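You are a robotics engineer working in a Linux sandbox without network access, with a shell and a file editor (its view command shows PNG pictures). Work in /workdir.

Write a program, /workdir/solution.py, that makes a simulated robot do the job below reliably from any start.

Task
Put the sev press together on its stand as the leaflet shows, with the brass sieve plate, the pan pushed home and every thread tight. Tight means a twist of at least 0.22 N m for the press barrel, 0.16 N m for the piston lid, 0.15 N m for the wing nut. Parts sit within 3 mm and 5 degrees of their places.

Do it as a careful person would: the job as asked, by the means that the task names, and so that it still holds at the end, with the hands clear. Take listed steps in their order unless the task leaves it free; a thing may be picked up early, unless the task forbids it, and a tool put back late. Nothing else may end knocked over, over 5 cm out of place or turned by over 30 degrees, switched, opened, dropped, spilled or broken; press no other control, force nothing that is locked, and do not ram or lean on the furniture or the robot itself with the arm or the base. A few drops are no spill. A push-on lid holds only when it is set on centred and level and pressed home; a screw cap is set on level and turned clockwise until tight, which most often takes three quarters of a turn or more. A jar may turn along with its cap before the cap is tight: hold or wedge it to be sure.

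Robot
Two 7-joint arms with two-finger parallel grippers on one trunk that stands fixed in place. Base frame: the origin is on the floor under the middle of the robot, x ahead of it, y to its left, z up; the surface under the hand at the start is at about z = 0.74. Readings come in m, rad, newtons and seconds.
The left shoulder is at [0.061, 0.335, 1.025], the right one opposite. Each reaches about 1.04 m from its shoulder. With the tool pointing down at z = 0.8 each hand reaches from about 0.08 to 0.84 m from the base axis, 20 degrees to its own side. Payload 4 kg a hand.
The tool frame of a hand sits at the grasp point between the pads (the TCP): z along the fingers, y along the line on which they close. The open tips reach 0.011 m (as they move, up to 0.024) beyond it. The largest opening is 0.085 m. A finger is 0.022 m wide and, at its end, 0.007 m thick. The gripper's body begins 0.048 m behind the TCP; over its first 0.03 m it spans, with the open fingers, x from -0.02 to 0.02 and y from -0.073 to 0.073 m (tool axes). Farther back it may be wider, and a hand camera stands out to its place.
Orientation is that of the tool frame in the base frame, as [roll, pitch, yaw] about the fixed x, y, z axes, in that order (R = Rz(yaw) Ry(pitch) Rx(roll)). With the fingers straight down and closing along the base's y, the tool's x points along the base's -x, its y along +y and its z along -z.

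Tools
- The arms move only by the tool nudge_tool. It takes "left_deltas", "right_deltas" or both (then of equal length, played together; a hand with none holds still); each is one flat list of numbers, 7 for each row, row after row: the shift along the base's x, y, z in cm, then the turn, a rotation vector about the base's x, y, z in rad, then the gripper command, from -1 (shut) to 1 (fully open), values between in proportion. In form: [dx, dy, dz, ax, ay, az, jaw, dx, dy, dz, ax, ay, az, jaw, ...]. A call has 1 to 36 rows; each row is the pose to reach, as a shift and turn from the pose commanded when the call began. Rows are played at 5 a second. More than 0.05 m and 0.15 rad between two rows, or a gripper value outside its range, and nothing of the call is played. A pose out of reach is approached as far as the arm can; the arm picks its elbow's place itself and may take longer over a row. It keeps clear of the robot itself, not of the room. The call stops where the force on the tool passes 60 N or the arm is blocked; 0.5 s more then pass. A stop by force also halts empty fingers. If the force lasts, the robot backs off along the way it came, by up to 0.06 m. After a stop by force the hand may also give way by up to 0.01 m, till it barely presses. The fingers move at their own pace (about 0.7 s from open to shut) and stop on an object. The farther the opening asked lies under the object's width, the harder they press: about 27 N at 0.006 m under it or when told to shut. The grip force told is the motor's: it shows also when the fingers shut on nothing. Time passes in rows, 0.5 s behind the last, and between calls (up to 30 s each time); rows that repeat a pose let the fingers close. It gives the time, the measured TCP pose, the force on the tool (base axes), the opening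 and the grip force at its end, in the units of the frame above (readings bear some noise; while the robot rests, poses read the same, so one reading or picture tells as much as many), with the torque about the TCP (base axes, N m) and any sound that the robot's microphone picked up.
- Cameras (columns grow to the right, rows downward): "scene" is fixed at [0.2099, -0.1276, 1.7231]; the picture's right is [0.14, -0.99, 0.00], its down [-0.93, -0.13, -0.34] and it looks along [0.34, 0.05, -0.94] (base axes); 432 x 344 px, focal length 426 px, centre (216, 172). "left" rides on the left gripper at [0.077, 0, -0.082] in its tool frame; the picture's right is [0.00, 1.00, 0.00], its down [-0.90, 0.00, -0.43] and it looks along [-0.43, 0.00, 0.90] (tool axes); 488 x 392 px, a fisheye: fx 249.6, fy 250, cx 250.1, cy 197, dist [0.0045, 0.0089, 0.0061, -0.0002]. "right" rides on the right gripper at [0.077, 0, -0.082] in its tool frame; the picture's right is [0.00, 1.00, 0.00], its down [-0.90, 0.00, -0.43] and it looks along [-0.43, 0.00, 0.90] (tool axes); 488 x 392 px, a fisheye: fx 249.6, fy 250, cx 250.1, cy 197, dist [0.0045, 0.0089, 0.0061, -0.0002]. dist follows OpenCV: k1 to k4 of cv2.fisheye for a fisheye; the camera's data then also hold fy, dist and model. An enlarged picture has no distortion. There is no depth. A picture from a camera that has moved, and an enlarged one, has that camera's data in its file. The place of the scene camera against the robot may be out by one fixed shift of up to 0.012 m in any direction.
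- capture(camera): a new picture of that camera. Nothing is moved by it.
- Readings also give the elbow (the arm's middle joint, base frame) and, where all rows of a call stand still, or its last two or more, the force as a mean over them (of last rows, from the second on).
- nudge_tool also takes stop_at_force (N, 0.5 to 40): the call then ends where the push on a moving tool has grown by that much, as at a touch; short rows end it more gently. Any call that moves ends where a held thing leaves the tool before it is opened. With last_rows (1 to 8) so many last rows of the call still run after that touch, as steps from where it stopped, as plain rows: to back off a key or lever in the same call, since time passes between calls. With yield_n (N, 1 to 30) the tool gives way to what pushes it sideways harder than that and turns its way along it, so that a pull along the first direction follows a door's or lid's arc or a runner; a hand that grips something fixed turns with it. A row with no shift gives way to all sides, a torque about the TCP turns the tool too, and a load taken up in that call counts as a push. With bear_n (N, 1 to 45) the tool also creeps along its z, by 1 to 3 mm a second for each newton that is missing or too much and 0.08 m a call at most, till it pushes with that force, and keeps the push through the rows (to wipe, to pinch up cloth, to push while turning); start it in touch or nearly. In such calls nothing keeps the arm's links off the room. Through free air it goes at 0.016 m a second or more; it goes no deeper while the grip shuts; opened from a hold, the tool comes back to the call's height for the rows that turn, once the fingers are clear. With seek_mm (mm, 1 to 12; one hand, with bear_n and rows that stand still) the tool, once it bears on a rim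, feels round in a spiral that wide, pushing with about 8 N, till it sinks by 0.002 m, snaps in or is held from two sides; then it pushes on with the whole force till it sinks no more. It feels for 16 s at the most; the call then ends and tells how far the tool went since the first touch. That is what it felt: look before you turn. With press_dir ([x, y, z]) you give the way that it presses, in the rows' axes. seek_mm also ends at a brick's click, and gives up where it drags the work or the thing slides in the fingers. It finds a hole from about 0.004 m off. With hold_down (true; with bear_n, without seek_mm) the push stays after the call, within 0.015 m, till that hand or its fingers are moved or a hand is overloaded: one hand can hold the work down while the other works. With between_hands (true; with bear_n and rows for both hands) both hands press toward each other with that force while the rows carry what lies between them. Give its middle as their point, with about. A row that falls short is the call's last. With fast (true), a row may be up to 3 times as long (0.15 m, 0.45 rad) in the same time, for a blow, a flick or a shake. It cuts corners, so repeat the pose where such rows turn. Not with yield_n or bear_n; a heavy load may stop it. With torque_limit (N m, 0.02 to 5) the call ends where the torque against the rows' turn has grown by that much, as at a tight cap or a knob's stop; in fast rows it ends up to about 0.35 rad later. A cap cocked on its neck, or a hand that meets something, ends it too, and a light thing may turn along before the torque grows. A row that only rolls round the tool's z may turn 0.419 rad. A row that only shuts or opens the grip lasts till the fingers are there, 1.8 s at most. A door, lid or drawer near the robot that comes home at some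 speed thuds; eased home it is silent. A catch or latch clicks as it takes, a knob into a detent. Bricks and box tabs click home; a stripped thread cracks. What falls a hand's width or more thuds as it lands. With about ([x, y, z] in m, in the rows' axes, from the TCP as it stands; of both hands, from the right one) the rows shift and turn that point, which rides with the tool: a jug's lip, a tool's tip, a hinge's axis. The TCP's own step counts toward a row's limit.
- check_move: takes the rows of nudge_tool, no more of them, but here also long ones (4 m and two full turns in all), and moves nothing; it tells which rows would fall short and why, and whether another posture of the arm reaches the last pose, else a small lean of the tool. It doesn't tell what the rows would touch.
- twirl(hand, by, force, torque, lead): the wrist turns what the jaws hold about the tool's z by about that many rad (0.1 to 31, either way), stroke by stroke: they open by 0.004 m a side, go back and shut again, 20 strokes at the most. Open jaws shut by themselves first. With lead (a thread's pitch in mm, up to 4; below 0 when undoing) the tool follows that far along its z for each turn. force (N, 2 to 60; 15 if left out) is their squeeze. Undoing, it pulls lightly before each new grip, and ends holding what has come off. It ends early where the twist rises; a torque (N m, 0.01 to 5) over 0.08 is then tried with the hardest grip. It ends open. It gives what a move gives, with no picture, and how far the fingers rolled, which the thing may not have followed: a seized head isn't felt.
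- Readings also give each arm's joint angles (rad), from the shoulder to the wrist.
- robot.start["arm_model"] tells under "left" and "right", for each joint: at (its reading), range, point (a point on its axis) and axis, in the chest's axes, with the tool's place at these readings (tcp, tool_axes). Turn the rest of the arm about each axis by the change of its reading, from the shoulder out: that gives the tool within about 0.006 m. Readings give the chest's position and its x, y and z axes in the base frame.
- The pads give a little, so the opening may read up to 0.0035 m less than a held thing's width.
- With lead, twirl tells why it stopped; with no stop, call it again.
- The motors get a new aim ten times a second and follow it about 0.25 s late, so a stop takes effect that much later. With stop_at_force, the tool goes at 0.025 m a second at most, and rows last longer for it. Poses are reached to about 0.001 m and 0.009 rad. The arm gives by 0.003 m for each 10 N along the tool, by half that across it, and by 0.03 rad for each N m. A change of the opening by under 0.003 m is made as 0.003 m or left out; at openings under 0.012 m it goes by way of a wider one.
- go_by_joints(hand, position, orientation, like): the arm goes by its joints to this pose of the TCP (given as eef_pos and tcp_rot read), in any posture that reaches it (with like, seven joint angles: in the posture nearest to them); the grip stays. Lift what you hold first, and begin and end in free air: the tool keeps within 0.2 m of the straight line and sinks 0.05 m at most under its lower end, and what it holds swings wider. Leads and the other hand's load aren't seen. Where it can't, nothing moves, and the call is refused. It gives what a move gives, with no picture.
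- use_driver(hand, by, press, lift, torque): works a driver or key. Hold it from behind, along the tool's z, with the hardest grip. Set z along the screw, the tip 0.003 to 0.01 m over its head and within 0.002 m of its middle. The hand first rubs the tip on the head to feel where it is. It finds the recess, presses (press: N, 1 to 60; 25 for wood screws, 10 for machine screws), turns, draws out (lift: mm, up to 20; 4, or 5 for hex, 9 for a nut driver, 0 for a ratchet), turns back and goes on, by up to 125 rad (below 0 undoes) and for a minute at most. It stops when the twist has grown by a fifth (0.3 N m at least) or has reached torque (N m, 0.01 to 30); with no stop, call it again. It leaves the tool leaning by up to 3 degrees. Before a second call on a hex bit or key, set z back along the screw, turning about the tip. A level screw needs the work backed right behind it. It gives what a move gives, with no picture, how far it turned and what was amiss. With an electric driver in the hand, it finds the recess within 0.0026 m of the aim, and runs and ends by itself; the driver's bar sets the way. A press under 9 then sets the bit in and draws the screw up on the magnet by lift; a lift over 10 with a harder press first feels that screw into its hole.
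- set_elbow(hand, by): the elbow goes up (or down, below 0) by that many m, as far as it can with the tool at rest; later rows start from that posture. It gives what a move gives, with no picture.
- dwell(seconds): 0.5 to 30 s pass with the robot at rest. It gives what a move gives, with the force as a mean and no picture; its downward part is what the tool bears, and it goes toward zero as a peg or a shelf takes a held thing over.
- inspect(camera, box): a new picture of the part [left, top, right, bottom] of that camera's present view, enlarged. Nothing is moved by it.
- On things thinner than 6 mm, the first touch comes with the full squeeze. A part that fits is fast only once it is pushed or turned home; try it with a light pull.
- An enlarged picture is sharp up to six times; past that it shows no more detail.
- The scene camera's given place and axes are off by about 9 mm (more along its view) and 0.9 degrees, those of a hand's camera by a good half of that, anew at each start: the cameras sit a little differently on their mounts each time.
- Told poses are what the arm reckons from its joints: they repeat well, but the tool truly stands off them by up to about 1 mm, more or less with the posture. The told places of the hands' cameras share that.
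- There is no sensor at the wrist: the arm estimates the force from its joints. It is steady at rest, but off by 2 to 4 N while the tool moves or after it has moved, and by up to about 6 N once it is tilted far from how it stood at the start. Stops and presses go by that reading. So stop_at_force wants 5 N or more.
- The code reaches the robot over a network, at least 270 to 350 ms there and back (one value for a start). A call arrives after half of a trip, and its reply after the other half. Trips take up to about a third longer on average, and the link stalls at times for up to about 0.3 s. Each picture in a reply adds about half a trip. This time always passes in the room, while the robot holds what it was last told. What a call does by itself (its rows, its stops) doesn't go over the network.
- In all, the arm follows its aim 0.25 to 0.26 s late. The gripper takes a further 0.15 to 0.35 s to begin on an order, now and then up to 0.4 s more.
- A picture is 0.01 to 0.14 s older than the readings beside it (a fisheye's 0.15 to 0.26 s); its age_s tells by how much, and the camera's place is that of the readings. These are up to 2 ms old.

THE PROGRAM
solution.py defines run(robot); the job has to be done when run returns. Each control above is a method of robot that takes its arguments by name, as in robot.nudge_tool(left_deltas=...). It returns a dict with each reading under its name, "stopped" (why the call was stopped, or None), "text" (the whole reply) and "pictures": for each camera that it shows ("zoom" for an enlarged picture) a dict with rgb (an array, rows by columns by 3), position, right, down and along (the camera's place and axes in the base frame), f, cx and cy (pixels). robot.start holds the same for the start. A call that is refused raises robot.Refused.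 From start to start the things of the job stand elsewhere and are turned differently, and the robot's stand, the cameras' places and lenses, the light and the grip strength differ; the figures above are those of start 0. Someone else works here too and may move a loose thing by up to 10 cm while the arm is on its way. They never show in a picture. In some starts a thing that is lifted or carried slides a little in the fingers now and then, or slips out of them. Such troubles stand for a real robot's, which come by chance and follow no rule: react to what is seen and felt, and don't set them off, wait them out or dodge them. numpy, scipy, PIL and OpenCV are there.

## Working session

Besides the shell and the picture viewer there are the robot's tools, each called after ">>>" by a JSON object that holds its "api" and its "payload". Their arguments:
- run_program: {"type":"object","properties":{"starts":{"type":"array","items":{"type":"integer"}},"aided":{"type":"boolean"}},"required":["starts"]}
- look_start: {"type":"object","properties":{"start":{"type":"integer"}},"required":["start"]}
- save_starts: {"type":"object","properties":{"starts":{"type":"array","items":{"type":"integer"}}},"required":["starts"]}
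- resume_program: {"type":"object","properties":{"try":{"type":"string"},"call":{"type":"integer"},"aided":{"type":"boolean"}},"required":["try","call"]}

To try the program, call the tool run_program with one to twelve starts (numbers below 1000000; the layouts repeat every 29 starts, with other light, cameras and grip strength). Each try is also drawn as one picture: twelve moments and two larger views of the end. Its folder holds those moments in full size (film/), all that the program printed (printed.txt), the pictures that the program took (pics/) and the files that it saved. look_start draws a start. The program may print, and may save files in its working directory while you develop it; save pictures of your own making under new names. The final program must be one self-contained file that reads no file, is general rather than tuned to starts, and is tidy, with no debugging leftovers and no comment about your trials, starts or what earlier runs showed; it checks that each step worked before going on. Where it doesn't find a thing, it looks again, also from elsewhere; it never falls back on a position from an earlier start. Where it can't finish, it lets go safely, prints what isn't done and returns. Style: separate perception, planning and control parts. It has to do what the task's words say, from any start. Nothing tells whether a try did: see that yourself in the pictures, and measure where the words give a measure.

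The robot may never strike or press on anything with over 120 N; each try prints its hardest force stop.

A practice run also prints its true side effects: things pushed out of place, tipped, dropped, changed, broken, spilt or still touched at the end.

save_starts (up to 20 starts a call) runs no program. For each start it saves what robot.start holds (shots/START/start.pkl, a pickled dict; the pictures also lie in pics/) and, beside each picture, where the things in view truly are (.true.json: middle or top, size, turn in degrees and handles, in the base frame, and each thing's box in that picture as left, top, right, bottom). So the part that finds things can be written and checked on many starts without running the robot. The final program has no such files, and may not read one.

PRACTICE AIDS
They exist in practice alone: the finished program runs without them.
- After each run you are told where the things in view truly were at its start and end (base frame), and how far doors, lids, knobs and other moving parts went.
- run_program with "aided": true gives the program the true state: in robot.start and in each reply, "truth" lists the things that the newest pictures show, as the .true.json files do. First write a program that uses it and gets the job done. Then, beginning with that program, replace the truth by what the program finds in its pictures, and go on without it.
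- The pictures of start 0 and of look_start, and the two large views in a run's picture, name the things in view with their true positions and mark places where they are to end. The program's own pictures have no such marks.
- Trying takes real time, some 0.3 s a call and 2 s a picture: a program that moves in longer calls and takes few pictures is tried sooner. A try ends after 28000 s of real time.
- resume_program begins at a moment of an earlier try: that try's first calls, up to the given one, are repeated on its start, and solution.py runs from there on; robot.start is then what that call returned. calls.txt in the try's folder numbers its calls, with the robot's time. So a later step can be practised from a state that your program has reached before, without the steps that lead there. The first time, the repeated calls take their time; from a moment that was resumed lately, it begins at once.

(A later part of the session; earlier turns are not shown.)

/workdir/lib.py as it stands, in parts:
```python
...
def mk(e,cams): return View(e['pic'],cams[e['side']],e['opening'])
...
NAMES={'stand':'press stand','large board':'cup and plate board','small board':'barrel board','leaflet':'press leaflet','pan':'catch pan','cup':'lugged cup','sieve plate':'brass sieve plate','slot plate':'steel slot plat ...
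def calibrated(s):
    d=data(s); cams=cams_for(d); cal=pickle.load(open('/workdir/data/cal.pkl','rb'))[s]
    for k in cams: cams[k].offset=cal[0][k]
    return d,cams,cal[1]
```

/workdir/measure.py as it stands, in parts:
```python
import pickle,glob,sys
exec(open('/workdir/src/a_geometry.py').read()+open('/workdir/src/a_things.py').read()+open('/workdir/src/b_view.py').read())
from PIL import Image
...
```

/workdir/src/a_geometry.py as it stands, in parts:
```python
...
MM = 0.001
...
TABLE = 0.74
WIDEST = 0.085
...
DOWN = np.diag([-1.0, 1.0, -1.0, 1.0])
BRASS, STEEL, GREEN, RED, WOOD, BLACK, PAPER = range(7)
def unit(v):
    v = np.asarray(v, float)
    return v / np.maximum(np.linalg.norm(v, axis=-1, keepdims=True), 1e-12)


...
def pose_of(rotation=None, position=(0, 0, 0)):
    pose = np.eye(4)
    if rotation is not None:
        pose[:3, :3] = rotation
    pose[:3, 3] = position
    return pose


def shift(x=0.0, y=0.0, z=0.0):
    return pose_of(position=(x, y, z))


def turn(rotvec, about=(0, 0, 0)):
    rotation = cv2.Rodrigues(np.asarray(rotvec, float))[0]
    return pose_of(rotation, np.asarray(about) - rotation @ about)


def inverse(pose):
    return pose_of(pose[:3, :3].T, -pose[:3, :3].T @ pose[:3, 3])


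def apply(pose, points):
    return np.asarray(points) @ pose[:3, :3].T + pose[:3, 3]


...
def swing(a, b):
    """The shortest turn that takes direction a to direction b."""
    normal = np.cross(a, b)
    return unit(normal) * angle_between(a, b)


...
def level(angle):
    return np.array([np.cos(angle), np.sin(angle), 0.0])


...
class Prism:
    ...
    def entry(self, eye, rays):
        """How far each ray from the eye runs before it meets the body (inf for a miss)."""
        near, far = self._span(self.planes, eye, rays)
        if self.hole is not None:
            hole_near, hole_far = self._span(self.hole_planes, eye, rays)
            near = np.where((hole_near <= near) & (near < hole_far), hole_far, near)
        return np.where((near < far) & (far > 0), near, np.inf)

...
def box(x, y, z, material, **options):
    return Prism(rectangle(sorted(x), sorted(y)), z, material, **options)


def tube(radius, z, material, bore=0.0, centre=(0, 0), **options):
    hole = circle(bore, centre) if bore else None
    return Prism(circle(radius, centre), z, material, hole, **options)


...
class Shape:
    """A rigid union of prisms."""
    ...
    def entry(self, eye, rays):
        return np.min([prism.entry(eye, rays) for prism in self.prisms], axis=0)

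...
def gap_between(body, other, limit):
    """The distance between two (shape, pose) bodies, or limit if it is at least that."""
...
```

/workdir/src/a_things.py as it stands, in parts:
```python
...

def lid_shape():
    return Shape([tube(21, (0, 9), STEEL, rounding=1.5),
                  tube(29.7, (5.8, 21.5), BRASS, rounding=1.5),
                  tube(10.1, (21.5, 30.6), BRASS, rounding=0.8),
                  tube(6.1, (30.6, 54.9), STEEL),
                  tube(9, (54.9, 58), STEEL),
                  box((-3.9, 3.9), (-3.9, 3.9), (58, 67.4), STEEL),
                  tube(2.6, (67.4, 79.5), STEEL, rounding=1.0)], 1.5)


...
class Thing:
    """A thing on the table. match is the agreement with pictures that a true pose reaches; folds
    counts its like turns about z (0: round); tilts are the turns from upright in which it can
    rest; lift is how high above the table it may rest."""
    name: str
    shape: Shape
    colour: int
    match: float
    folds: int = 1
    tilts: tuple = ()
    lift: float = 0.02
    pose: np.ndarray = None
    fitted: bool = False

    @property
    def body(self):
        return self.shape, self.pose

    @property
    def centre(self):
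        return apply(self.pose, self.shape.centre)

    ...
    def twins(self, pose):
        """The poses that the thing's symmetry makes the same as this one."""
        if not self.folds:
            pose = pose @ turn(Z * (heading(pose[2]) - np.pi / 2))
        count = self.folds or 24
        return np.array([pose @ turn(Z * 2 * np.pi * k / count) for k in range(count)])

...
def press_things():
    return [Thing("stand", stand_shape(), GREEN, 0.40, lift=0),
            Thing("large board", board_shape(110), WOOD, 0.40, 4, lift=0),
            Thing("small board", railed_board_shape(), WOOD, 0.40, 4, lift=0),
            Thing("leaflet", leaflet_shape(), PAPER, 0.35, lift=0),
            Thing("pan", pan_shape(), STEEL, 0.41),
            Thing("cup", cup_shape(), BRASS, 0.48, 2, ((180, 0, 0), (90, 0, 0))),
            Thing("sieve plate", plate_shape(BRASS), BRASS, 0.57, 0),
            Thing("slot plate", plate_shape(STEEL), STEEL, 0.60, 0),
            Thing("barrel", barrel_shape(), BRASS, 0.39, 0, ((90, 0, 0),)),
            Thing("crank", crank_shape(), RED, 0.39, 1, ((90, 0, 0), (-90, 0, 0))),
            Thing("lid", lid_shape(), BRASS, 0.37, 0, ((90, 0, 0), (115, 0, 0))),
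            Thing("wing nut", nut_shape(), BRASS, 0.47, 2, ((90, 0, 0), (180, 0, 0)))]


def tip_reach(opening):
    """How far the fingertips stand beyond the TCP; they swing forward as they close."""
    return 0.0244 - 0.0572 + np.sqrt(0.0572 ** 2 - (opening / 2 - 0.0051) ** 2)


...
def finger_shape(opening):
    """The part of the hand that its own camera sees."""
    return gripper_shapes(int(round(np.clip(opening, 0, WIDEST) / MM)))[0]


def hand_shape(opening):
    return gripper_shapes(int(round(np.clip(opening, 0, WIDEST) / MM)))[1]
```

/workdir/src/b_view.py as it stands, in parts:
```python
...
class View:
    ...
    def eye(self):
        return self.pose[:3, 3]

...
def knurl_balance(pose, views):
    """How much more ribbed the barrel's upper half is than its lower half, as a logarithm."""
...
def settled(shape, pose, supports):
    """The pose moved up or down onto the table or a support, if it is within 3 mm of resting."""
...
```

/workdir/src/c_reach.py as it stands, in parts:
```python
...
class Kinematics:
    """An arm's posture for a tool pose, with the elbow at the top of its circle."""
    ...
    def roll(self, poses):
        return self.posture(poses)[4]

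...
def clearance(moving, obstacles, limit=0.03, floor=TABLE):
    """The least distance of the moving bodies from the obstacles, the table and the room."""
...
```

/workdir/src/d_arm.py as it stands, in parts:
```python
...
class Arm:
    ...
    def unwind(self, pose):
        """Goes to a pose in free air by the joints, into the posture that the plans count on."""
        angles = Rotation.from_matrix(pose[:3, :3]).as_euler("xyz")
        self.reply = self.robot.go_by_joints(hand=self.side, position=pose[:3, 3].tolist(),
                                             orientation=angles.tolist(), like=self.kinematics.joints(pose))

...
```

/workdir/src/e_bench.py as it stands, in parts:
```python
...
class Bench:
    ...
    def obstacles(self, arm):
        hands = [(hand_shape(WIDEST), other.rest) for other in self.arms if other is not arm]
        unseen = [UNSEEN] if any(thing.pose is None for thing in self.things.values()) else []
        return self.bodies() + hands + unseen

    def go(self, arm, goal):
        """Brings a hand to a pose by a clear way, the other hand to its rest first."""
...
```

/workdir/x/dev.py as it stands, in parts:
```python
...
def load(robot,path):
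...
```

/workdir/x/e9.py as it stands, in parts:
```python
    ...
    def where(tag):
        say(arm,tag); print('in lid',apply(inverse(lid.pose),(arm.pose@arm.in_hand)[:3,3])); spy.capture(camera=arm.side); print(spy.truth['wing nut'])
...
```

View /workdir/v/a.png

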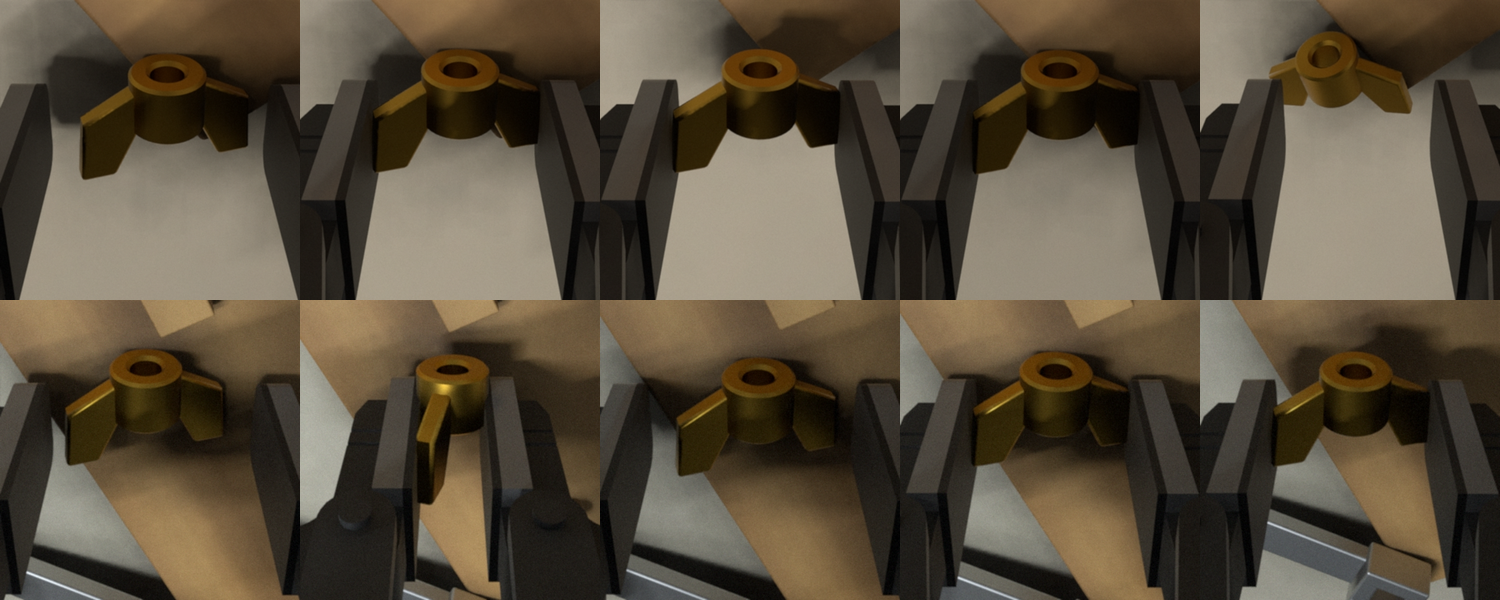

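```bash
cd /workdir && cat > src/c_tasks.py <<'E'
SLANTS = (35, 45, 55, 65, 90, 115, 125, 135, 145, 180)
APPROACH = 0.045
SPOTS = list(itertools.product((0.40, 0.36, 0.44), (0.0, -0.08, 0.08, -0.16, 0.16, -0.24, 0.24)))
ASIDE = -1


@dataclass
class Pinch:
    """A family of pinches (mm, degrees): the heading of the closing line, the width along it and a
    point on it; the tool's leans about it; how far the tips may reach past the point; the greatest
    lean with which the part can be fitted. In a grounded pinch the tips have to touch the floor."""
    bearing: float
    width: float
    point: tuple
    leans: tuple
    depths: tuple
    fit_lean: float = -1
    cost: float = 0.0
    grounded: bool = False


PINCHES = {
    "pan": [Pinch(0, 3.4, (51.7, 0, 32), (0, 15, 30), (12, 8, 4), 30)],
    "cup": [Pinch(90, 58.1, (0, 0, 19), (0, 15, 30), (6, 4, 2), 30),
            Pinch(65, 58.1, (0, 0, 19), (0, 15), (6, 4), 15, 0.3),
            Pinch(115, 58.1, (0, 0, 19), (0, 15), (6, 4), 15, 0.3),
            Pinch(90, 58.1, (0, 0, 13), SLANTS, (8, 4), cost=0.3)],
    "sieve plate": [Pinch(0, 49.4, (0, 0, 1.35), (0, 12, 24), (3.5, 2.6), 24),
                    Pinch(0, 49.4, (0, 0, 1.35), (0,), (0.7,), 0, 1.0, grounded=True)],
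    "barrel": [Pinch(0, 50.0, (0, 0, 55), (0,), (16, 8), 0),
               Pinch(0, 50.0, (0, 0, 40), SLANTS, (12, 6)),
               Pinch(0, 50.0, (0, 0, 58), SLANTS[:5], (10,), cost=0.4),
               Pinch(0, 50.0, (0, 0, 20), SLANTS[2:], (10,), cost=0.4)],
    "lid": [Pinch(0, 59.4, (0, 0, 15), (0,), (3,), 0),
            Pinch(0, 59.4, (0, 0, 13.6), SLANTS, (10, 7, 4))],
    "crank": [Pinch(90, 19.6, (0, 0, 5.5), (0, 15, 30), (3.5, 1.5, -0.5), 30),
              Pinch(0, 17.4, (62, 0, 23), (0, *SLANTS), (7, 4), cost=0.3),
              Pinch(90, 17.4, (62, 0, 23), (0, 20), (10,), cost=0.5)],
    "wing nut": [Pinch(0, 35.6, (0, 0, 13), (0, 15), (9, 5), 15),
                 Pinch(0, 35.6, (0, 0, 14), (45, 135, 150, 180), (5,), cost=0.5),
                 *[Pinch(roll, 35.4, (0, 0, 15), (80, 90), (6,), grounded=True) for roll in (0, 8, -8, 16, -16)]],
}


@dataclass(eq=False)
class Grasp:
    """A pinch: the tool's pose in the thing's frame and the width between the pads. A rough one
    serves only to put the thing aside, as the thing may turn in the fingers."""
    tool: np.ndarray
    width: float
    cost: float
    fits: bool = False
    grounded: bool = False
    rough: bool = False


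def contact_length(shape, tool, width):
    """The length over which the shorter of the two pads touches the shape, were it a little off."""
    x, y, z = apply(inverse(tool), shape.points).T
    under = (np.abs(x) < 0.010) & (np.abs(tip_reach(width) - 0.0195 - z) < 0.018)
    touches = [under & (side * y > width / 2 - 0.8 * MM) for side in (1, -1)]
    return min(np.hypot(np.ptp(x[touch]), np.ptp(z[touch])) if touch.any() else 0.0 for touch in touches)


def fingers_clear(shape, tool, width):
    return gap_between((finger_shape(width + 0.004), tool), (shape, np.eye(4)), MM) > 0.6 * MM


@functools.lru_cache(maxsize=None)
def grasps_of(thing):
    grasps = []
    for pinch in PINCHES[thing.name]:
        bearing, width = np.radians(pinch.bearing), pinch.width * MM
        for lean, depth in itertools.product({side * lean for lean in pinch.leans for side in (1, -1)}, pinch.depths):
            tool = (shift(*np.array(pinch.point) * MM) @ turn(level(bearing) * np.radians(lean))
                    @ turn(Z * (bearing + np.pi / 2)) @ DOWN @ shift(z=depth * MM - tip_reach(width)))
            length = 5 * MM if pinch.grounded else contact_length(thing.shape, tool, width)
            if length > 1.2 * MM and fingers_clear(thing.shape, tool, width):
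                fits = abs(lean) <= pinch.fit_lean
                cost = pinch.cost + 2 * MM / length + 0.025 * (max(pinch.depths) - depth) + 0.01 * abs(lean) * fits
                grasps += [Grasp(tool @ turn(Z * flip), width, cost, fits, pinch.grounded) for flip in (0, np.pi)]
    return grasps


def rough_grasps(thing):
    """Pinches from above for a thing as it lies, the better the more squarely the pads meet it."""
    points = apply(thing.pose, thing.shape.points) - thing.centre
    grasps = []
    for bearing, lean in itertools.product(np.arange(18) * np.pi / 18, (0, 0.3, -0.3)):
        axes = turn(Z * bearing) @ DOWN @ turn(Y * lean)
        x, y, z = (points @ axes[:3, :3]).T
        found = []
        for offset, tip in itertools.product(np.arange(x.min(), x.max(), 0.003),
                                             np.arange(z.max() - MM, z.min() + 0.004, -0.002)):
            firm = (np.abs(x - offset) < 0.0095) & (z < tip - 0.002) & (z > tip - 0.035)
            near = (np.abs(x - offset) < 0.0125) & (z < tip + MM)
            if firm.sum() < 8 or np.ptp(y[near]) > WIDEST - 0.012:
                continue
            pads = [np.column_stack([x, z])[firm & (side * y > (side * y[firm]).max() - 0.7 * MM)] for side in (1, -1)]
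            skew = np.linalg.norm(pads[0][:, None] - pads[1], axis=-1).min() / max(np.ptp(y[firm]), MM)
            margin = tip - max(pad[:, 1].min() for pad in pads)
            slope = np.ptp(y[near]) - np.ptp(y[firm])
            cost = 3 * skew + 150 * slope + 25 * abs(offset) + 0.003 / min(margin, 0.01)
            if cost < 3:
                found.append((cost, offset, tip, (y[near].max() + y[near].min()) / 2, np.ptp(y[near])))
        for cost, offset, tip, middle, width in sorted(found)[:6]:
            tool = inverse(thing.pose) @ shift(*thing.centre) @ axes @ shift(offset, middle, tip - tip_reach(width))
            if fingers_clear(thing.shape, tool, width):
                grasps += [Grasp(tool @ turn(Z * flip), width, 0.5 + cost, rough=True) for flip in (0, np.pi)]
    return grasps


@dataclass
class Move:
    """Which arm takes a thing, how, and the poses along which the thing is then set down."""
    arm: object
    grasp: Grasp
    source: np.ndarray
    opening: float
    way: np.ndarray
    cost: float


def posture_cost(kinematics, tools, width, back=APPROACH):
    """What it costs to have the tool at each pose and to back off from it: infinite out of reach
    or in the table."""
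    slack = np.minimum(kinematics.slack(tools), kinematics.slack(tools @ shift(z=-back)) + 0.003)
    lowest = (tools[..., 2, :3] @ hand_shape(width).corners.T).min(axis=-1) + tools[..., 2, 3]
    cost = (12 * np.maximum(0.03 - slack, 0) + 0.04 * np.abs(kinematics.roll(tools))
            + 0.6 * (1 + tools[..., 2, 2]) ** 2 + 0.5 * np.abs(tools[..., 2, 1]))
    return np.where((slack > 0.002) & (lowest > TABLE + 0.4 * MM), cost, np.inf)


def stroke_cost(kinematics, strokes, width):
    """The same for rows of poses, which count as infinite where the wrist would have to unwind."""
    smooth = np.abs(np.diff(kinematics.roll(strokes), axis=1)).max(axis=1) < 2
    return np.where(smooth, posture_cost(kinematics, strokes, width, 0.0).max(axis=1), np.inf)


@dataclass
class Surroundings:
    """What a hand has to mind: floors, which the fingers may come very near, and other obstacles."""
    arms: list
    floors: list
    obstacles: list

    def crowding(self, arm, tools, opening):
        """What it costs to have the hand at these poses: infinite where it is too near to things."""
        hands = [(hand_shape(opening), tool) for tool in tools]
        parked = [(hand_shape(WIDEST), other.rest) for other in self.arms if other is not arm]
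        gap = 3 * clearance(hands, self.floors, 0.003)
        gap = clearance(hands, self.obstacles + parked, gap, floor=0)
        return 1.5 * (1 - gap / 0.009) ** 2 if gap > 1.2 * MM else np.inf

    def best_stroke(self, strokes, opening, prices=0.0):
        """The arm and the row of tool poses that suit best, or None."""
        strokes = np.array(strokes)
        options = [(cost, arm, stroke) for arm in self.arms
                   for cost, stroke in zip(stroke_cost(arm.kinematics, strokes, opening) + prices, strokes)]
        least, best = np.inf, None
        for cost, arm, stroke in sorted(options, key=lambda option: option[0]):
            if cost < least:
                cost += self.crowding(arm, stroke, opening)
                if cost < least:
                    least, best = cost, (arm, stroke)
        return best

    def free_spots(self, radius):
        disc = Shape([tube(radius / MM, (1, 90), PAPER)], 8.0)
        spots = [shift(*spot, TABLE) for spot in SPOTS]
        return [spot for spot in spots if clearance([(disc, spot)], self.floors + self.obstacles, floor=0) > 0]


class Planner:
    """Finds how to bring one thing to its seat, setting it down on the way where it must.

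    Each of the ways is a row of poses that ends at the seat. stops counts the set-downs of a plan;
    with ASIDE the thing is merely put on a free spot as it lies.
    """

    def __init__(self, thing, room, ways=()):
        self.thing, self.room, self.ways = thing, room, np.array(ways)
        self.known = {}

    def next_move(self):
        """The first move of the shortest plan, and how often that plan sets the thing down."""
        for stops in range(4 if self.seat_in_reach() else 0):
            move = self.move(self.thing.pose, stops)
            if move:
                return move, stops
        return None, None

    def seat_in_reach(self):
        return len(self.ways) and any(self.recall(self.delivery, arm, grasp, 0)[1] is not None
                                      for arm in self.room.arms for grasp in grasps_of(self.thing) if grasp.fits)

    def recall(self, method, *arguments):
        key = (method.__name__, *(a.tobytes() if isinstance(a, np.ndarray) else a for a in arguments))
        if key not in self.known:
            self.known[key] = method(*arguments)
        return self.known[key]

    def stagings(self, stops):
        """Ways down onto free spots of the table: upright at the last stop, also lying before."""
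        tilts = {0.0, self.thing.rock, -self.thing.rock} | ({np.pi / 2, -np.pi / 2} if stops > 1 else set())
        rests = [pose_of(self.thing.pose[:3, :3])] if stops == ASIDE else [turn(X * tilt) for tilt in sorted(tilts, key=abs)]
        rests = [rest @ shift(*-self.thing.shape.centre) for rest in rests]
        poses = [spot @ turn(Z * k * np.pi / 6) @ shift(z=-self.thing.shape.lowest(rest)) @ rest
                 for rest in rests for spot in self.room.free_spots(self.thing.shape.radius + 0.03)[:9] for k in range(12)]
        return np.array([[shift(z=0.025) @ pose, pose] for pose in poses]).reshape(-1, 2, 4, 4)

    def access(self, arm, grasp, pose, outward=(0.0, 0.015, 0.03, APPROACH)):
        """The cost and the opening with which the hand can come at, or leave, the thing."""
        tool = pose @ grasp.tool
        best, closed = (np.inf, None), self.room.crowding(arm, [tool], grasp.width)
        for extra, penalty in ((0.022, 0.0), (0.013, 0.15), (0.008, 0.5)):
            if closed + penalty < best[0]:
                opening = min(grasp.width + extra, WIDEST)
                cost = self.room.crowding(arm, [tool @ shift(z=-back) for back in outward], opening)
                best = min(best, (max(cost, closed) + penalty, opening), key=lambda entry: entry[0])
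        return best

    def way_costs(self, arm, grasp, stops):
        ways = self.recall(self.stagings, stops) if stops else self.ways
        tools = ways @ grasp.tool
        tools = np.concatenate([tools, tools[:, -1:] @ shift(z=-min(APPROACH, self.thing.shape.radius))], axis=1)
        return ways, stroke_cost(arm.kinematics, tools, grasp.width) + (0.001 * np.arange(len(ways)) if stops else 0)

    def delivery(self, arm, grasp, stops):
        """The cost and the way of setting the thing down from this grasp so that the plan can go on."""
        ways, costs = self.recall(self.way_costs, arm, grasp, stops)
        best = (np.inf, None)
        for k in np.argsort(costs)[:40]:
            if costs[k] >= best[0] - 0.25:
                break
            cost = costs[k] + max(self.room.crowding(arm, ways[k] @ grasp.tool, grasp.width),
                                  self.access(arm, grasp, ways[k][-1], (0.0, APPROACH))[0])
            if cost < best[0] and stops > 0:
                onward = self.recall(self.move, self.rested(ways[k][-1]), stops - 1)
                cost = cost + 0.1 * onward.cost if onward else np.inf
            best = min(best, (cost, ways[k]), key=lambda entry: entry[0])
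        return best

    def rested(self, pose):
        """The pose into which the thing rocks when it is let go."""
        if pose[2, 2] > 0.5:
            pose = turn(swing(pose[:3, 2], Z), pose[:3, 3]) @ pose
        return shift(z=TABLE - self.thing.shape.lowest(pose)) @ pose

    def move(self, pose, stops):
        """The cheapest move from this pose in a plan with so many stops, or None."""
        sources = pose[None] if stops == ASIDE else self.thing.twins(pose)
        grasps = rough_grasps(self.thing) if stops == ASIDE else grasps_of(self.thing)
        options = []
        for arm, grasp in itertools.product(self.room.arms, grasps):
            if stops or grasp.fits:
                tools = sources @ grasp.tool
                costs = posture_cost(arm.kinematics, tools, grasp.width) + grasp.cost
                if grasp.grounded:
                    costs[(np.abs(tools[:, 2, 1]) > 0.08) | (tools[:, 2, 2] > -0.95)] = np.inf
                if np.isfinite(costs).any():
                    onward = self.recall(self.way_costs, arm, grasp, stops)[1].min(initial=np.inf)
                    options += [(cost + onward, cost, arm, grasp, source) for cost, source in zip(costs, sources)]
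        best = None
        for bound, cost, arm, grasp, source in sorted(options, key=lambda option: option[0]):
            limit = best.cost - 0.15 if best else np.inf
            if bound >= limit:
                break
            access, opening = self.recall(self.access, arm, grasp, source)
            if bound + access < limit:
                onward, way = self.recall(self.delivery, arm, grasp, stops)
                if cost + access + onward < limit:
                    best = Move(arm, grasp, source, opening, way, cost + access + onward)
        return best


@dataclass
class Seat:
    """Where a part goes, in mm over its base's origin: at the end, when it is merely set on, and
    when it is lined up above; with the turns (degrees) in which it may go on."""
    base: str
    final: float
    stop: float
    hover: float
    turns: tuple = tuple(range(0, 360, 15))


SEATS = {"cup": Seat("stand", 56.3, 56.3, 86, (90, 270)),
         "sieve plate": Seat("cup", 8, 26, 38),
         "barrel": Seat("cup", 10.5, 17, 36),
         "lid": Seat("barrel", 57.3, 63.3, 87.5),
         "crank": Seat("lid", 58, 58, 88, (0, 90, 180, 270)),
         "wing nut": Seat("lid", 69, 75, 87)}
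PAN_HOME = shift(0.008, 0, 0.0075)
HIGHEST_WORK = 0.245


def ways_down(seat, base):
    return [[base @ shift(z=height * MM) @ turn(Z * np.radians(angle)) for height in (seat.hover, seat.stop)]
            for angle in seat.turns]


def pan_ways(pan, stand, others):
    """Clear ways in under the ring, from level to nose first, that end a little short of home."""
    ways = []
    for pitch in np.radians((0, 18, 35)):
        outside = 50 + 18 * np.sin(pitch)
        noses = ((outside, 42, 1), (outside, 13, 1), (25, 12.5, 0.9), (0, 10.5, 0.62), (-25, 9.5, 0.28), (-32, 9, 0))
        way = [stand @ shift(x * MM, 0, z * MM) @ turn(-Y * pitch * share) @ shift(0.05) for x, z, share in noses]
        if clearance([(pan, pose) for pose in way], others) > 0.002:
            ways.append(way)
    return ways


def pushes(home):
    """Strokes in which the side of the shut fingers pushes the pan home by its tab."""
    strokes = []
    for lean, tilt, flip in itertools.product((0, 0.17, 0.35), (0, 0.3, -0.3), (0, np.pi)):
        below = 0.016 if lean or tilt else 0.032
        tool = (shift(0.0534, 0, 0.042) @ turn(-Y * lean) @ turn(X * tilt, (0, 0, -0.008))
                @ shift(0.011, 0, tip_reach(0) - below) @ turn(Z * flip) @ DOWN)
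        strokes.append([home @ shift(x, 0, z) @ tool for x, z in ((0.02, 0.04), (0.02, 0), (0, 0))])
    return strokes


def plunges(place, height, opening, back, leans=(0,)):
    """Strokes that bring the fingertips down the axis of a place to a height, in any turn."""
    tools = [place @ shift(z=height) @ turn(Z * angle) @ DOWN @ turn(Y * lean) @ shift(z=-tip_reach(opening))
             for angle in np.arange(12) * np.pi / 6 for lean in leans]
    return [[tool @ shift(z=-back), tool] for tool in tools]


def stand_shift(stand, arms, others):
    """A short clear slide of the stand that brings its top well into reach; zero if it is already."""
    def slack(step):
        tool = shift(*(stand.pose[:3, 3] + step + HIGHEST_WORK * Z)) @ DOWN
        return min(0.012, max(arm.kinematics.slack(tool, any_roll=True) for arm in arms))

    steps = [length * level(np.pi + angle) for length in (0.02, 0.028, 0.036, 0.044)
             for angle in (0, 0.15, -0.15, 0.3, -0.3, 0.45, -0.45, 0.7, -0.7)]
    room = min(0.005, clearance([stand.body], others, floor=0) - MM)
    steps = [step for step in steps if slack(step) > slack(0 * step)
             and clearance([(stand.shape, shift(*step) @ stand.pose)], others, floor=0) > room]
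    return max(steps, key=slack, default=np.zeros(3))


def drags(stand, step):
    """Strokes that take the stand by its ring and slide it, and prices for how they would twist it."""
    strokes, prices = [], []
    for angle, flip in itertools.product(np.radians((0, 25, -25, 180, 155, -155)), (1, -1)):
        tool = stand @ shift(*(0.0362 * level(angle) + 0.076 * Z)) @ turn(Z * (angle + flip * np.pi / 2)) @ DOWN
        strokes.append([shift(z=0.04) @ tool, tool, shift(*step) @ tool])
        prices.append(20 * abs(np.cross(tool[:3, 3] - apply(stand, 0.02 * X), unit(step))[2]))
    return strokes, np.array(prices)


E
python - <<'E'
import re
p='/workdir/src/a_things.py'; s=open(p).read()
s=s.replace('''    rest; lift is how high above the table it may rest."""''','''    rest; lift is how high above the table it may rest; from a tilt of rock it rights itself."""''')
s=s.replace("    lift: float = 0.02\n","    lift: float = 0.02\n    rock: float = 0.0\n")
s=s.replace('((90, 0, 0), (180, 0, 0)))]','((90, 0, 0), (180, 0, 0)), rock=0.45)]')
s=s.replace('''def lid_shape():
    return Shape([tube(21, (0, 9), STEEL, rounding=1.5),
                  tube(29.7, (5.8, 21.5), BRASS, rounding=1.5),
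                  tube(10.1, (21.5, 30.6), BRASS, rounding=0.8),
                  tube(6.1, (30.6, 54.9), STEEL),
                  tube(9, (54.9, 58), STEEL),
                  box((-3.9, 3.9), (-3.9, 3.9), (58, 67.4), STEEL),
                  tube(2.6, (67.4, 79.5), STEEL, rounding=1.0)], 1.5)
''','''def spindle_prisms():
    """The top of the lid's spindle: the collar, the square for the crank and the stud for the nut."""
    return [tube(9, (54.9, 58), STEEL),
            box((-3.9, 3.9), (-3.9, 3.9), (58, 67.4), STEEL, rounding=0.2),
            tube(2.6, (67.4, 79.5), STEEL, rounding=1.0)]


def lid_shape():
    return Shape([tube(21, (0, 9), STEEL, rounding=1.5),
                  tube(29.7, (5.8, 21.5), BRASS, rounding=1.5),
                  tube(10.1, (21.5, 30.6), BRASS, rounding=0.8),
                  tube(6.1, (30.6, 54.9), STEEL), *spindle_prisms()], 1.5)
''')
open(p,'w').write(s)
E
cat > t5.py <<'E'
from lib import *
class A:
    def __init__(s,st,side):
        s.side=side; s.kinematics=Kinematics(st['arm_model'][side],st['chest position']); s.rest=shift(.42,.38*s.kinematics.outward,1.06)@turn(Z*np.pi)@DOWN
T0=press_things()
for s in map(int,sys.argv[1:]):
    d,cams,sp=calibrated(s); T={t.name:t for t in T0}; res=pickle.load(open(f'data/found{s}.pkl','rb'))
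    st=pickle.load(open(f'shots/{s}/start.pkl','rb')); arms=[A(st,k) for k in('left','right')]
    for k,t in T.items():
        t.pose=res.get(k); t.fitted=False
    T['stand'].pose=sp
    vs=[mk(x,cams) for x in d['views'] if x['tag']=='press barrel']
    if knurl_balance(T['barrel'].pose,vs)<0: T['barrel'].pose=T['barrel'].pose@turn(X*np.pi,T['barrel'].shape.centre)
    for k in('large board','small board'):
        tr=d['truth'][NAMES[k]]; T[k].pose=shift(*tr['centre'][:2],TABLE)@turn(Z*np.radians(tr['yaw']+90))
    for k in PINCHES: T[k].pose=settled(T[k].shape,T[k].pose,[T[b].body for b in('large board','small board')])
    def room(*w):
        isf=lambda t:t.fitted or 'board' in t.name or t.name=='stand'
        return Surroundings(arms,[t.body for t in T.values() if isf(t) and t not in w],[t.body for t in T.values() if t not in w and not isf(t)])
    stand=T['stand']; others=[t.body for t in T.values() if t is not stand]
    step=stand_shift(stand,arms,others); line=f'{s} shift {(step*1e3).round()}'
    if step.any():
        k,p=drags(stand.pose,step); b=room(stand).best_stroke(k,.036,p); line+=f' drag {b is not None}'; stand.pose=shift(*step)@stand.pose
    line+=f" slack {max(a.kinematics.slack(shift(*stand.pose[:3,3]+HIGHEST_WORK*Z)@DOWN,True) for a in arms)*1e3:.0f}"
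    line+=f" push {room(T['pan']).best_stroke(pushes(stand.pose@PAN_HOME),0) is not None}"
    for n in ['pan','cup','sieve plate','barrel','lid','crank','wing nut']:
        th=T[n]
        ways=pan_ways(th.shape,stand.pose,[t.body for t in T.values() if t not in(th,stand)]) if n=='pan' else ways_down(SEATS[n],T[SEATS[n].base].pose)
        line+=f' | {n.split()[-1]}:'
        for it in range(4):
            t0=time.time(); pl=Planner(th,room(th),ways); m,stops=pl.next_move()
            if m is None:
                line+=f' NONE seat{int(bool(pl.seat_in_reach()))}'; m=pl.move(th.pose,ASIDE); stops=-1
                if m is None or not pl.seat_in_reach(): line+=' STUCK'; break
            lean=lambda p:np.degrees(np.arccos(-(p@m.grasp.tool)[2,2]))
            line+=f' [{stops}{m.arm.side[0]} c{m.cost:.1f} {lean(m.source):.0f}>{lean(m.way[0]):.0f} w{m.grasp.width*1e3:.0f}'+(f' {time.time()-t0:.0f}s' if time.time()-t0>3 else '')+']'
            if not stops: break
            th.pose=pl.rested(m.way[-1])
            if stops<0:
                r=min(th.rests,key=lambda r:abs(r[0][2,2]-th.pose[2,2])+abs(r[0][2,1]-th.pose[2,1])*(th.folds==1))[0]; th.pose=shift(*th.centre[:2],TABLE)@r
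        th.pose=stand.pose@PAN_HOME if n=='pan' else T[SEATS[n].base].pose@shift(z=SEATS[n].final*MM)@turn(Z*np.radians(SEATS[n].turns[0])); th.fitted=True
    print(line,flush=True)
E
(OMP_NUM_THREADS=1 timeout 550 python t5.py 0 2 4 6 7 8 13 > o1.txt 2>&1 &) ; OMP_NUM_THREADS=1 timeout 550 python t5.py 17 18 19 20 21 23 25 > o2.txt 2>&1; sleep 20; cat o1.txt o2.txt
```

```text
0 shift [0. 0. 0.] slack 39 push True | pan: [0l c0.5 1>0 w3] | cup: [0r c0.2 0>0 w58] | plate: [0l c1.1 0>0 w49 4s] | barrel: [1r c0.3 45>45 w50] [0r c0.1 0>0 w50] | lid: NONE seat0 STUCK | crank: [0r c0.4 0>0 w20] | nut: [2r c1.6 0>0 w35 6s] [1r c1.4 0>64 w35] [0r c0.2 0>0 w36]
2 shift [-20.   0.   0.] drag True slack 16 push True | pan: [0l c0.7 0>0 w3] | cup: [0l c0.2 0>0 w58] | plate: [0l c1.1 0>0 w49] | barrel: [1r c0.5 35>55 w50] [0l c0.1 0>0 w50] | lid: NONE seat0 STUCK | crank: NONE seat1 [-1r c1.1 17>17 w12 3s] [1l c1.0 25>65 w17] [0l c0.4 0>0 w20] | nut: [1r c1.3 0>64 w35] [0l c0.5 15>15 w36]
4 shift [0. 0. 0.] slack 15 push True | pan: [0l c1.1 15>23 w3] | cup: [0l c0.3 0>0 w58] | plate: [0l c1.1 0>0 w49] | barrel: [1r c0.4 45>45 w50] [0l c0.3 0>0 w50] | lid: NONE seat0 STUCK | crank: [0l c0.6 15>15 w20] | nut: NONE seat1 [-1r c1.3 17>17 w12] [1l c1.4 0>64 w35] [0l c0.5 15>15 w36]
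6 shift [0. 0. 0.] slack 60 push True | pan: [0l c0.5 0>0 w3] | cup: [0l c0.3 0>0 w58] | plate: [0l c1.1 0>0 w49 3s] | barrel: [1l c0.4 47>45 w50] [0r c0.1 0>0 w50] | lid: NONE seat0 STUCK | crank: [0l c0.3 11>0 w20] | nut: NONE seat1 [-1r c1.4 17>17 w15] [1l c1.3 0>64 w35] [0l c0.2 0>0 w36]
7 shift [-42. -13.   0.] drag True slack 9 push True | pan: NONE seat0 STUCK | cup: [0l c0.4 15>15 w58] | plate: [1l c2.7 0>0 w49 5s] [0r c2.7 0>0 w49] | barrel: [1r c0.3 45>45 w50] [0r c0.1 0>0 w50] | lid: NONE seat0 STUCK | crank: [0r c0.4 5>15 w20] | nut: [2r c1.6 0>0 w35 5s] [1r c1.4 0>64 w35] [0r c0.5 15>15 w36]
8 shift [0. 0. 0.] slack 33 push True | pan: [0l c0.5 0>0 w3] | cup: [0r c0.4 1>15 w58] | plate: [0l c1.4 0>0 w49] | barrel: [1r c2.6 38>65 w50] [0r c0.1 0>0 w50] | lid: NONE seat0 STUCK | crank: [0r c0.3 0>0 w20] | nut: [1r c1.3 0>64 w35] [0r c0.2 0>0 w36]
/workdir/t5.py:35: RuntimeWarning: invalid value encountered in arccos
  lean=lambda p:np.degrees(np.arccos(-(p@m.grasp.tool)[2,2]))
13 shift [-20.   0.   0.] drag True slack 26 push True | pan: [0l c0.5 0>0 w3] | cup: [0l c0.2 0>0 w58] | plate: [0l c1.1 0>0 w49] | barrel: [0r c0.2 0>0 w50] | lid: NONE seat0 STUCK | crank: [1r c0.5 35>35 w17] [0l c0.4 0>0 w20] | nut: NONE seat1 [-1l c1.3 nan>nan w37 3s] [1l c1.2 0>64 w35] [0l c0.3 0>0 w36]
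17 shift [-28.   0.   0.] drag True slack 16 push True | pan: [0l c1.2 15>23 w3] | cup: [0l c0.2 0>0 w58] | plate: [0l c1.2 0>0 w49] | barrel: [2r c0.4 25>25 w50] [1r c0.4 45>45 w50] [0l c0.3 0>0 w50] | lid: NONE seat0 STUCK | crank: [0r c1.6 15>15 w20] | nut: [1r c2.0 8>55 w35] [0l c0.5 15>15 w36]
18 shift [-20.   0.   0.] drag True slack 22 push True | pan: [0l c0.7 0>35 w3] | cup: [0l c0.3 0>0 w58] | plate: [0l c1.2 0>0 w49 4s] | barrel: [1r c0.3 45>45 w50] [0r c0.1 0>0 w50] | lid: NONE seat0 STUCK | crank: [0l c0.5 26>15 w20] | nut: [1r c1.3 0>64 w35] [0r c0.3 0>0 w36]
19 shift [-20.   0.   0.] drag True slack 16 push True | pan: [1l c0.2 0>0 w3] [0r c0.4 0>0 w3] | cup: [0r c0.2 0>0 w58] | plate: [1l c2.7 0>0 w49 5s] [0r c2.7 0>0 w49] | barrel: [1r c0.3 23>55 w50] [0r c0.1 0>0 w50] | lid: NONE seat0 STUCK | crank: [0r c0.8 0>0 w20] | nut: NONE seat1 [-1r c1.7 17>17 w15] [1l c1.4 0>64 w35] [0r c0.5 15>15 w36]
20 shift [0. 0. 0.] slack 44 push True | pan: [0l c0.5 0>0 w3] | cup: [0l c0.2 0>0 w58] | plate: [0l c1.1 0>0 w49] | barrel: [2r c0.4 25>25 w50] [1r c0.4 45>45 w50] [0l c0.3 0>0 w50] | lid: NONE seat0 STUCK | crank: [2l c1.5 12>0 w17] [1l c1.0 25>65 w17] [0l c0.2 0>0 w20] | nut: NONE seat1 [-1r c2.1 17>17 w20] NONE seat1 [-1r c0.9 17>17 w15] NONE seat1 [-1r c0.9 17>17 w15] NONE seat1 [-1r c0.9 17>17 w15]
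21 shift [-42. -13.   0.] drag True slack 7 push True | pan: NONE seat0 STUCK | cup: [0r c0.5 17>0 w58] | plate: [1l c2.7 0>0 w49 4s] [0r c2.7 0>0 w49] | barrel: [1r c1.0 29>65 w50] [0r c0.1 0>0 w50] | lid: NONE seat0 STUCK | crank: [0r c0.6 15>15 w20] | nut: [2r c1.8 0>0 w35 5s] [1r c1.4 0>64 w35] [0r c0.5 15>15 w36]
23 shift [0. 0. 0.] slack 45 push True | pan: [0l c0.5 0>0 w3] | cup: [0l c0.3 0>0 w58] | plate: [0l c1.1 0>0 w49] | barrel: [1r c0.9 45>45 w50] [0l c0.1 0>0 w50] | lid: NONE seat0 STUCK | crank: [0r c0.3 12>0 w20] | nut: [0l c0.5 17>0 w36]
25 shift [-42. -13.   0.] drag True slack 13 push True | pan: [0l c0.9 15>15 w3] | cup: [0l c0.4 15>15 w58] | plate: [1l c2.7 0>0 w49 4s] [0r c2.7 0>0 w49] | barrel: [1r c0.6 38>55 w50] [0r c0.1 0>0 w50] | lid: NONE seat0 STUCK | crank: [0r c0.6 14>0 w20] | nut: [1r c1.3 0>64 w35] [0r c0.5 15>15 w36]
```

```bash
cd /workdir && python - <<'E'
p='/workdir/src/c_tasks.py'; s=open(p).read()
s=s.replace("Pinch(0, 59.4, (0, 0, 15), (0,), (3,), 0)","Pinch(0, 59.4, (0, 0, 17), (0,), (3,), 0)")
s=s.replace('Seat("cup", 8, 26, 38)','Seat("cup", 8, 31, 40)')
s=s.replace('''        tilts = {0.0, self.thing.rock, -self.thing.rock} | ({np.pi / 2, -np.pi / 2} if stops > 1 else set())
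        rests = [pose_of(self.thing.pose[:3, :3])] if stops == ASIDE else [turn(X * tilt) for tilt in sorted(tilts, key=abs)]
        rests = [rest @ shift(*-self.thing.shape.centre) for rest in rests]
''','''        upright = [turn(X * tilt) for tilt in sorted({0.0, self.thing.rock, -self.thing.rock}, key=abs)]
        lying = [turn(X * np.pi / 2), turn(-X * np.pi / 2)]
        as_now = [pose_of(twin[:3, :3]) for twin in self.thing.twins(self.thing.pose)[:self.thing.folds or 1]]
        rests = {ASIDE: [pose_of(self.thing.pose[:3, :3])], 1: upright}.get(stops, upright + lying)
        rests = [rest @ shift(*-self.thing.shape.centre) for rest in rests + as_now * (stops > 1 and self.thing.rock > 0)]
''')
open(p,'w').write(s)
E
python - <<'E'
import pickle
st=pickle.load(open('/workdir/shots/0/start.pkl','rb')); print(st['arm_model']['left']['range'],st['arm_model']['right']['range'])
E
cat > t6.py <<'E'
exec(open('t5.py').read().split("    stand=T['stand']")[0].replace("for s in map(int,sys.argv[1:]):","for s in [int(sys.argv[1])]:"))
np.set_printoptions(precision=3,suppress=True,linewidth=160)
stand=T['stand']; others=[t.body for t in T.values() if t is not stand]
step=stand_shift(stand,arms,others); stand.pose=shift(*step)@stand.pose
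print(T['wing nut'].pose)
for k,t in T.items(): print(k,apply(inverse(stand.pose),t.centre),round(gap_between(t.body,T['wing nut'].body,.05),4))
ways=pan_ways(T['pan'].shape,stand.pose,[t.body for t in T.values() if t not in(T['pan'],stand)]); print(len(ways))
r=room(T['pan'])
for w in ways:
    for a in arms:
        for g in grasps_of(T['pan'])[:]:
            c=stroke_cost(a.kinematics,(np.array(w)@g.tool)[None],g.width)[0]
            if np.isfinite(c): print(a.side,round(c,2),[round(r.crowding(a,[p@g.tool],g.width),1) for p in w])
E
OMP_NUM_THREADS=1 python t6.py 13 | head -16;  OMP_NUM_THREADS=1 python t6.py 21 | tail -n +5 | head -24;  OMP_NUM_THREADS=1 python t6.py 7 | tail -n +5| head -20
```

```text
[[-3.05433, 3.05433], [-2.19911, 2.19911], [-3.05433, 3.05433], [0.03491, 2.53073], [-3.05433, 3.05433], [-2.04204, 2.04204], [-3.05433, 3.05433]] [[-3.05433, 3.05433], [-2.19911, 2.19911], [-3.05433, 3.05433], [0.03491, 2.53073], [-3.05433, 3.05433], [-2.04204, 2.04204], [-3.05433, 3.05433]]
[[-0.879 -0.     0.477  0.468]
 [ 0.477  0.     0.879 -0.149]
 [-0.     1.     0.     0.748]
 [ 0.     0.     0.     1.   ]]
stand [0.028 0.    0.039] 0.05
large board [ 0.112 -0.218  0.004] 0.05
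small board [-0.061  0.204  0.008] 0.0092
leaflet [-0.233 -0.01   0.134] 0.05
pan [ 0.072 -0.295  0.031] 0.05
cup [ 0.186 -0.246  0.021] 0.05
sieve plate [ 0.096 -0.159  0.018] 0.05
slot plate [ 0.027 -0.192  0.018] 0.05
barrel [-0.082  0.139  0.047] 0.05
crank [-0.075  0.326  0.018] 0.05
lid [-0.138  0.212  0.039] 0.05
wing nut [0.078 0.219 0.006] -0.0006
stand [0.027 0.    0.039] 0.05
large board [-0.236  0.049  0.005] 0.05
small board [0.213 0.033 0.009] 0.017
leaflet [-0.037  0.29   0.134] 0.05
pan [-0.291  0.093  0.031] 0.05
cup [-0.141 -0.063  0.02 ] 0.05
sieve plate [-0.177  0.038  0.02 ] 0.05
slot plate [-0.175  0.113  0.019] 0.05
barrel [0.144 0.052 0.035] 0.05
crank [0.284 0.045 0.029] 0.05
lid [0.238 0.123 0.04 ] 0.05
wing nut [ 0.353 -0.037  0.008] -0.0006
0
stand [0.028 0.    0.039] 0.05
large board [-0.221 -0.054  0.006] 0.05
small board [0.223 0.049 0.009] 0.0
leaflet [-0.059  0.229  0.133] 0.05
pan [-0.273 -0.01   0.032] 0.05
cup [-0.247 -0.128  0.023] 0.05
sieve plate [-0.16  -0.053  0.02 ] 0.05
slot plate [-0.173  0.022  0.019] 0.05
barrel [0.152 0.038 0.036] 0.05
crank [ 0.231 -0.053  0.03 ] 0.05
lid [0.246 0.145 0.04 ] 0.05
wing nut [0.308 0.043 0.018] -0.0006
0
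```

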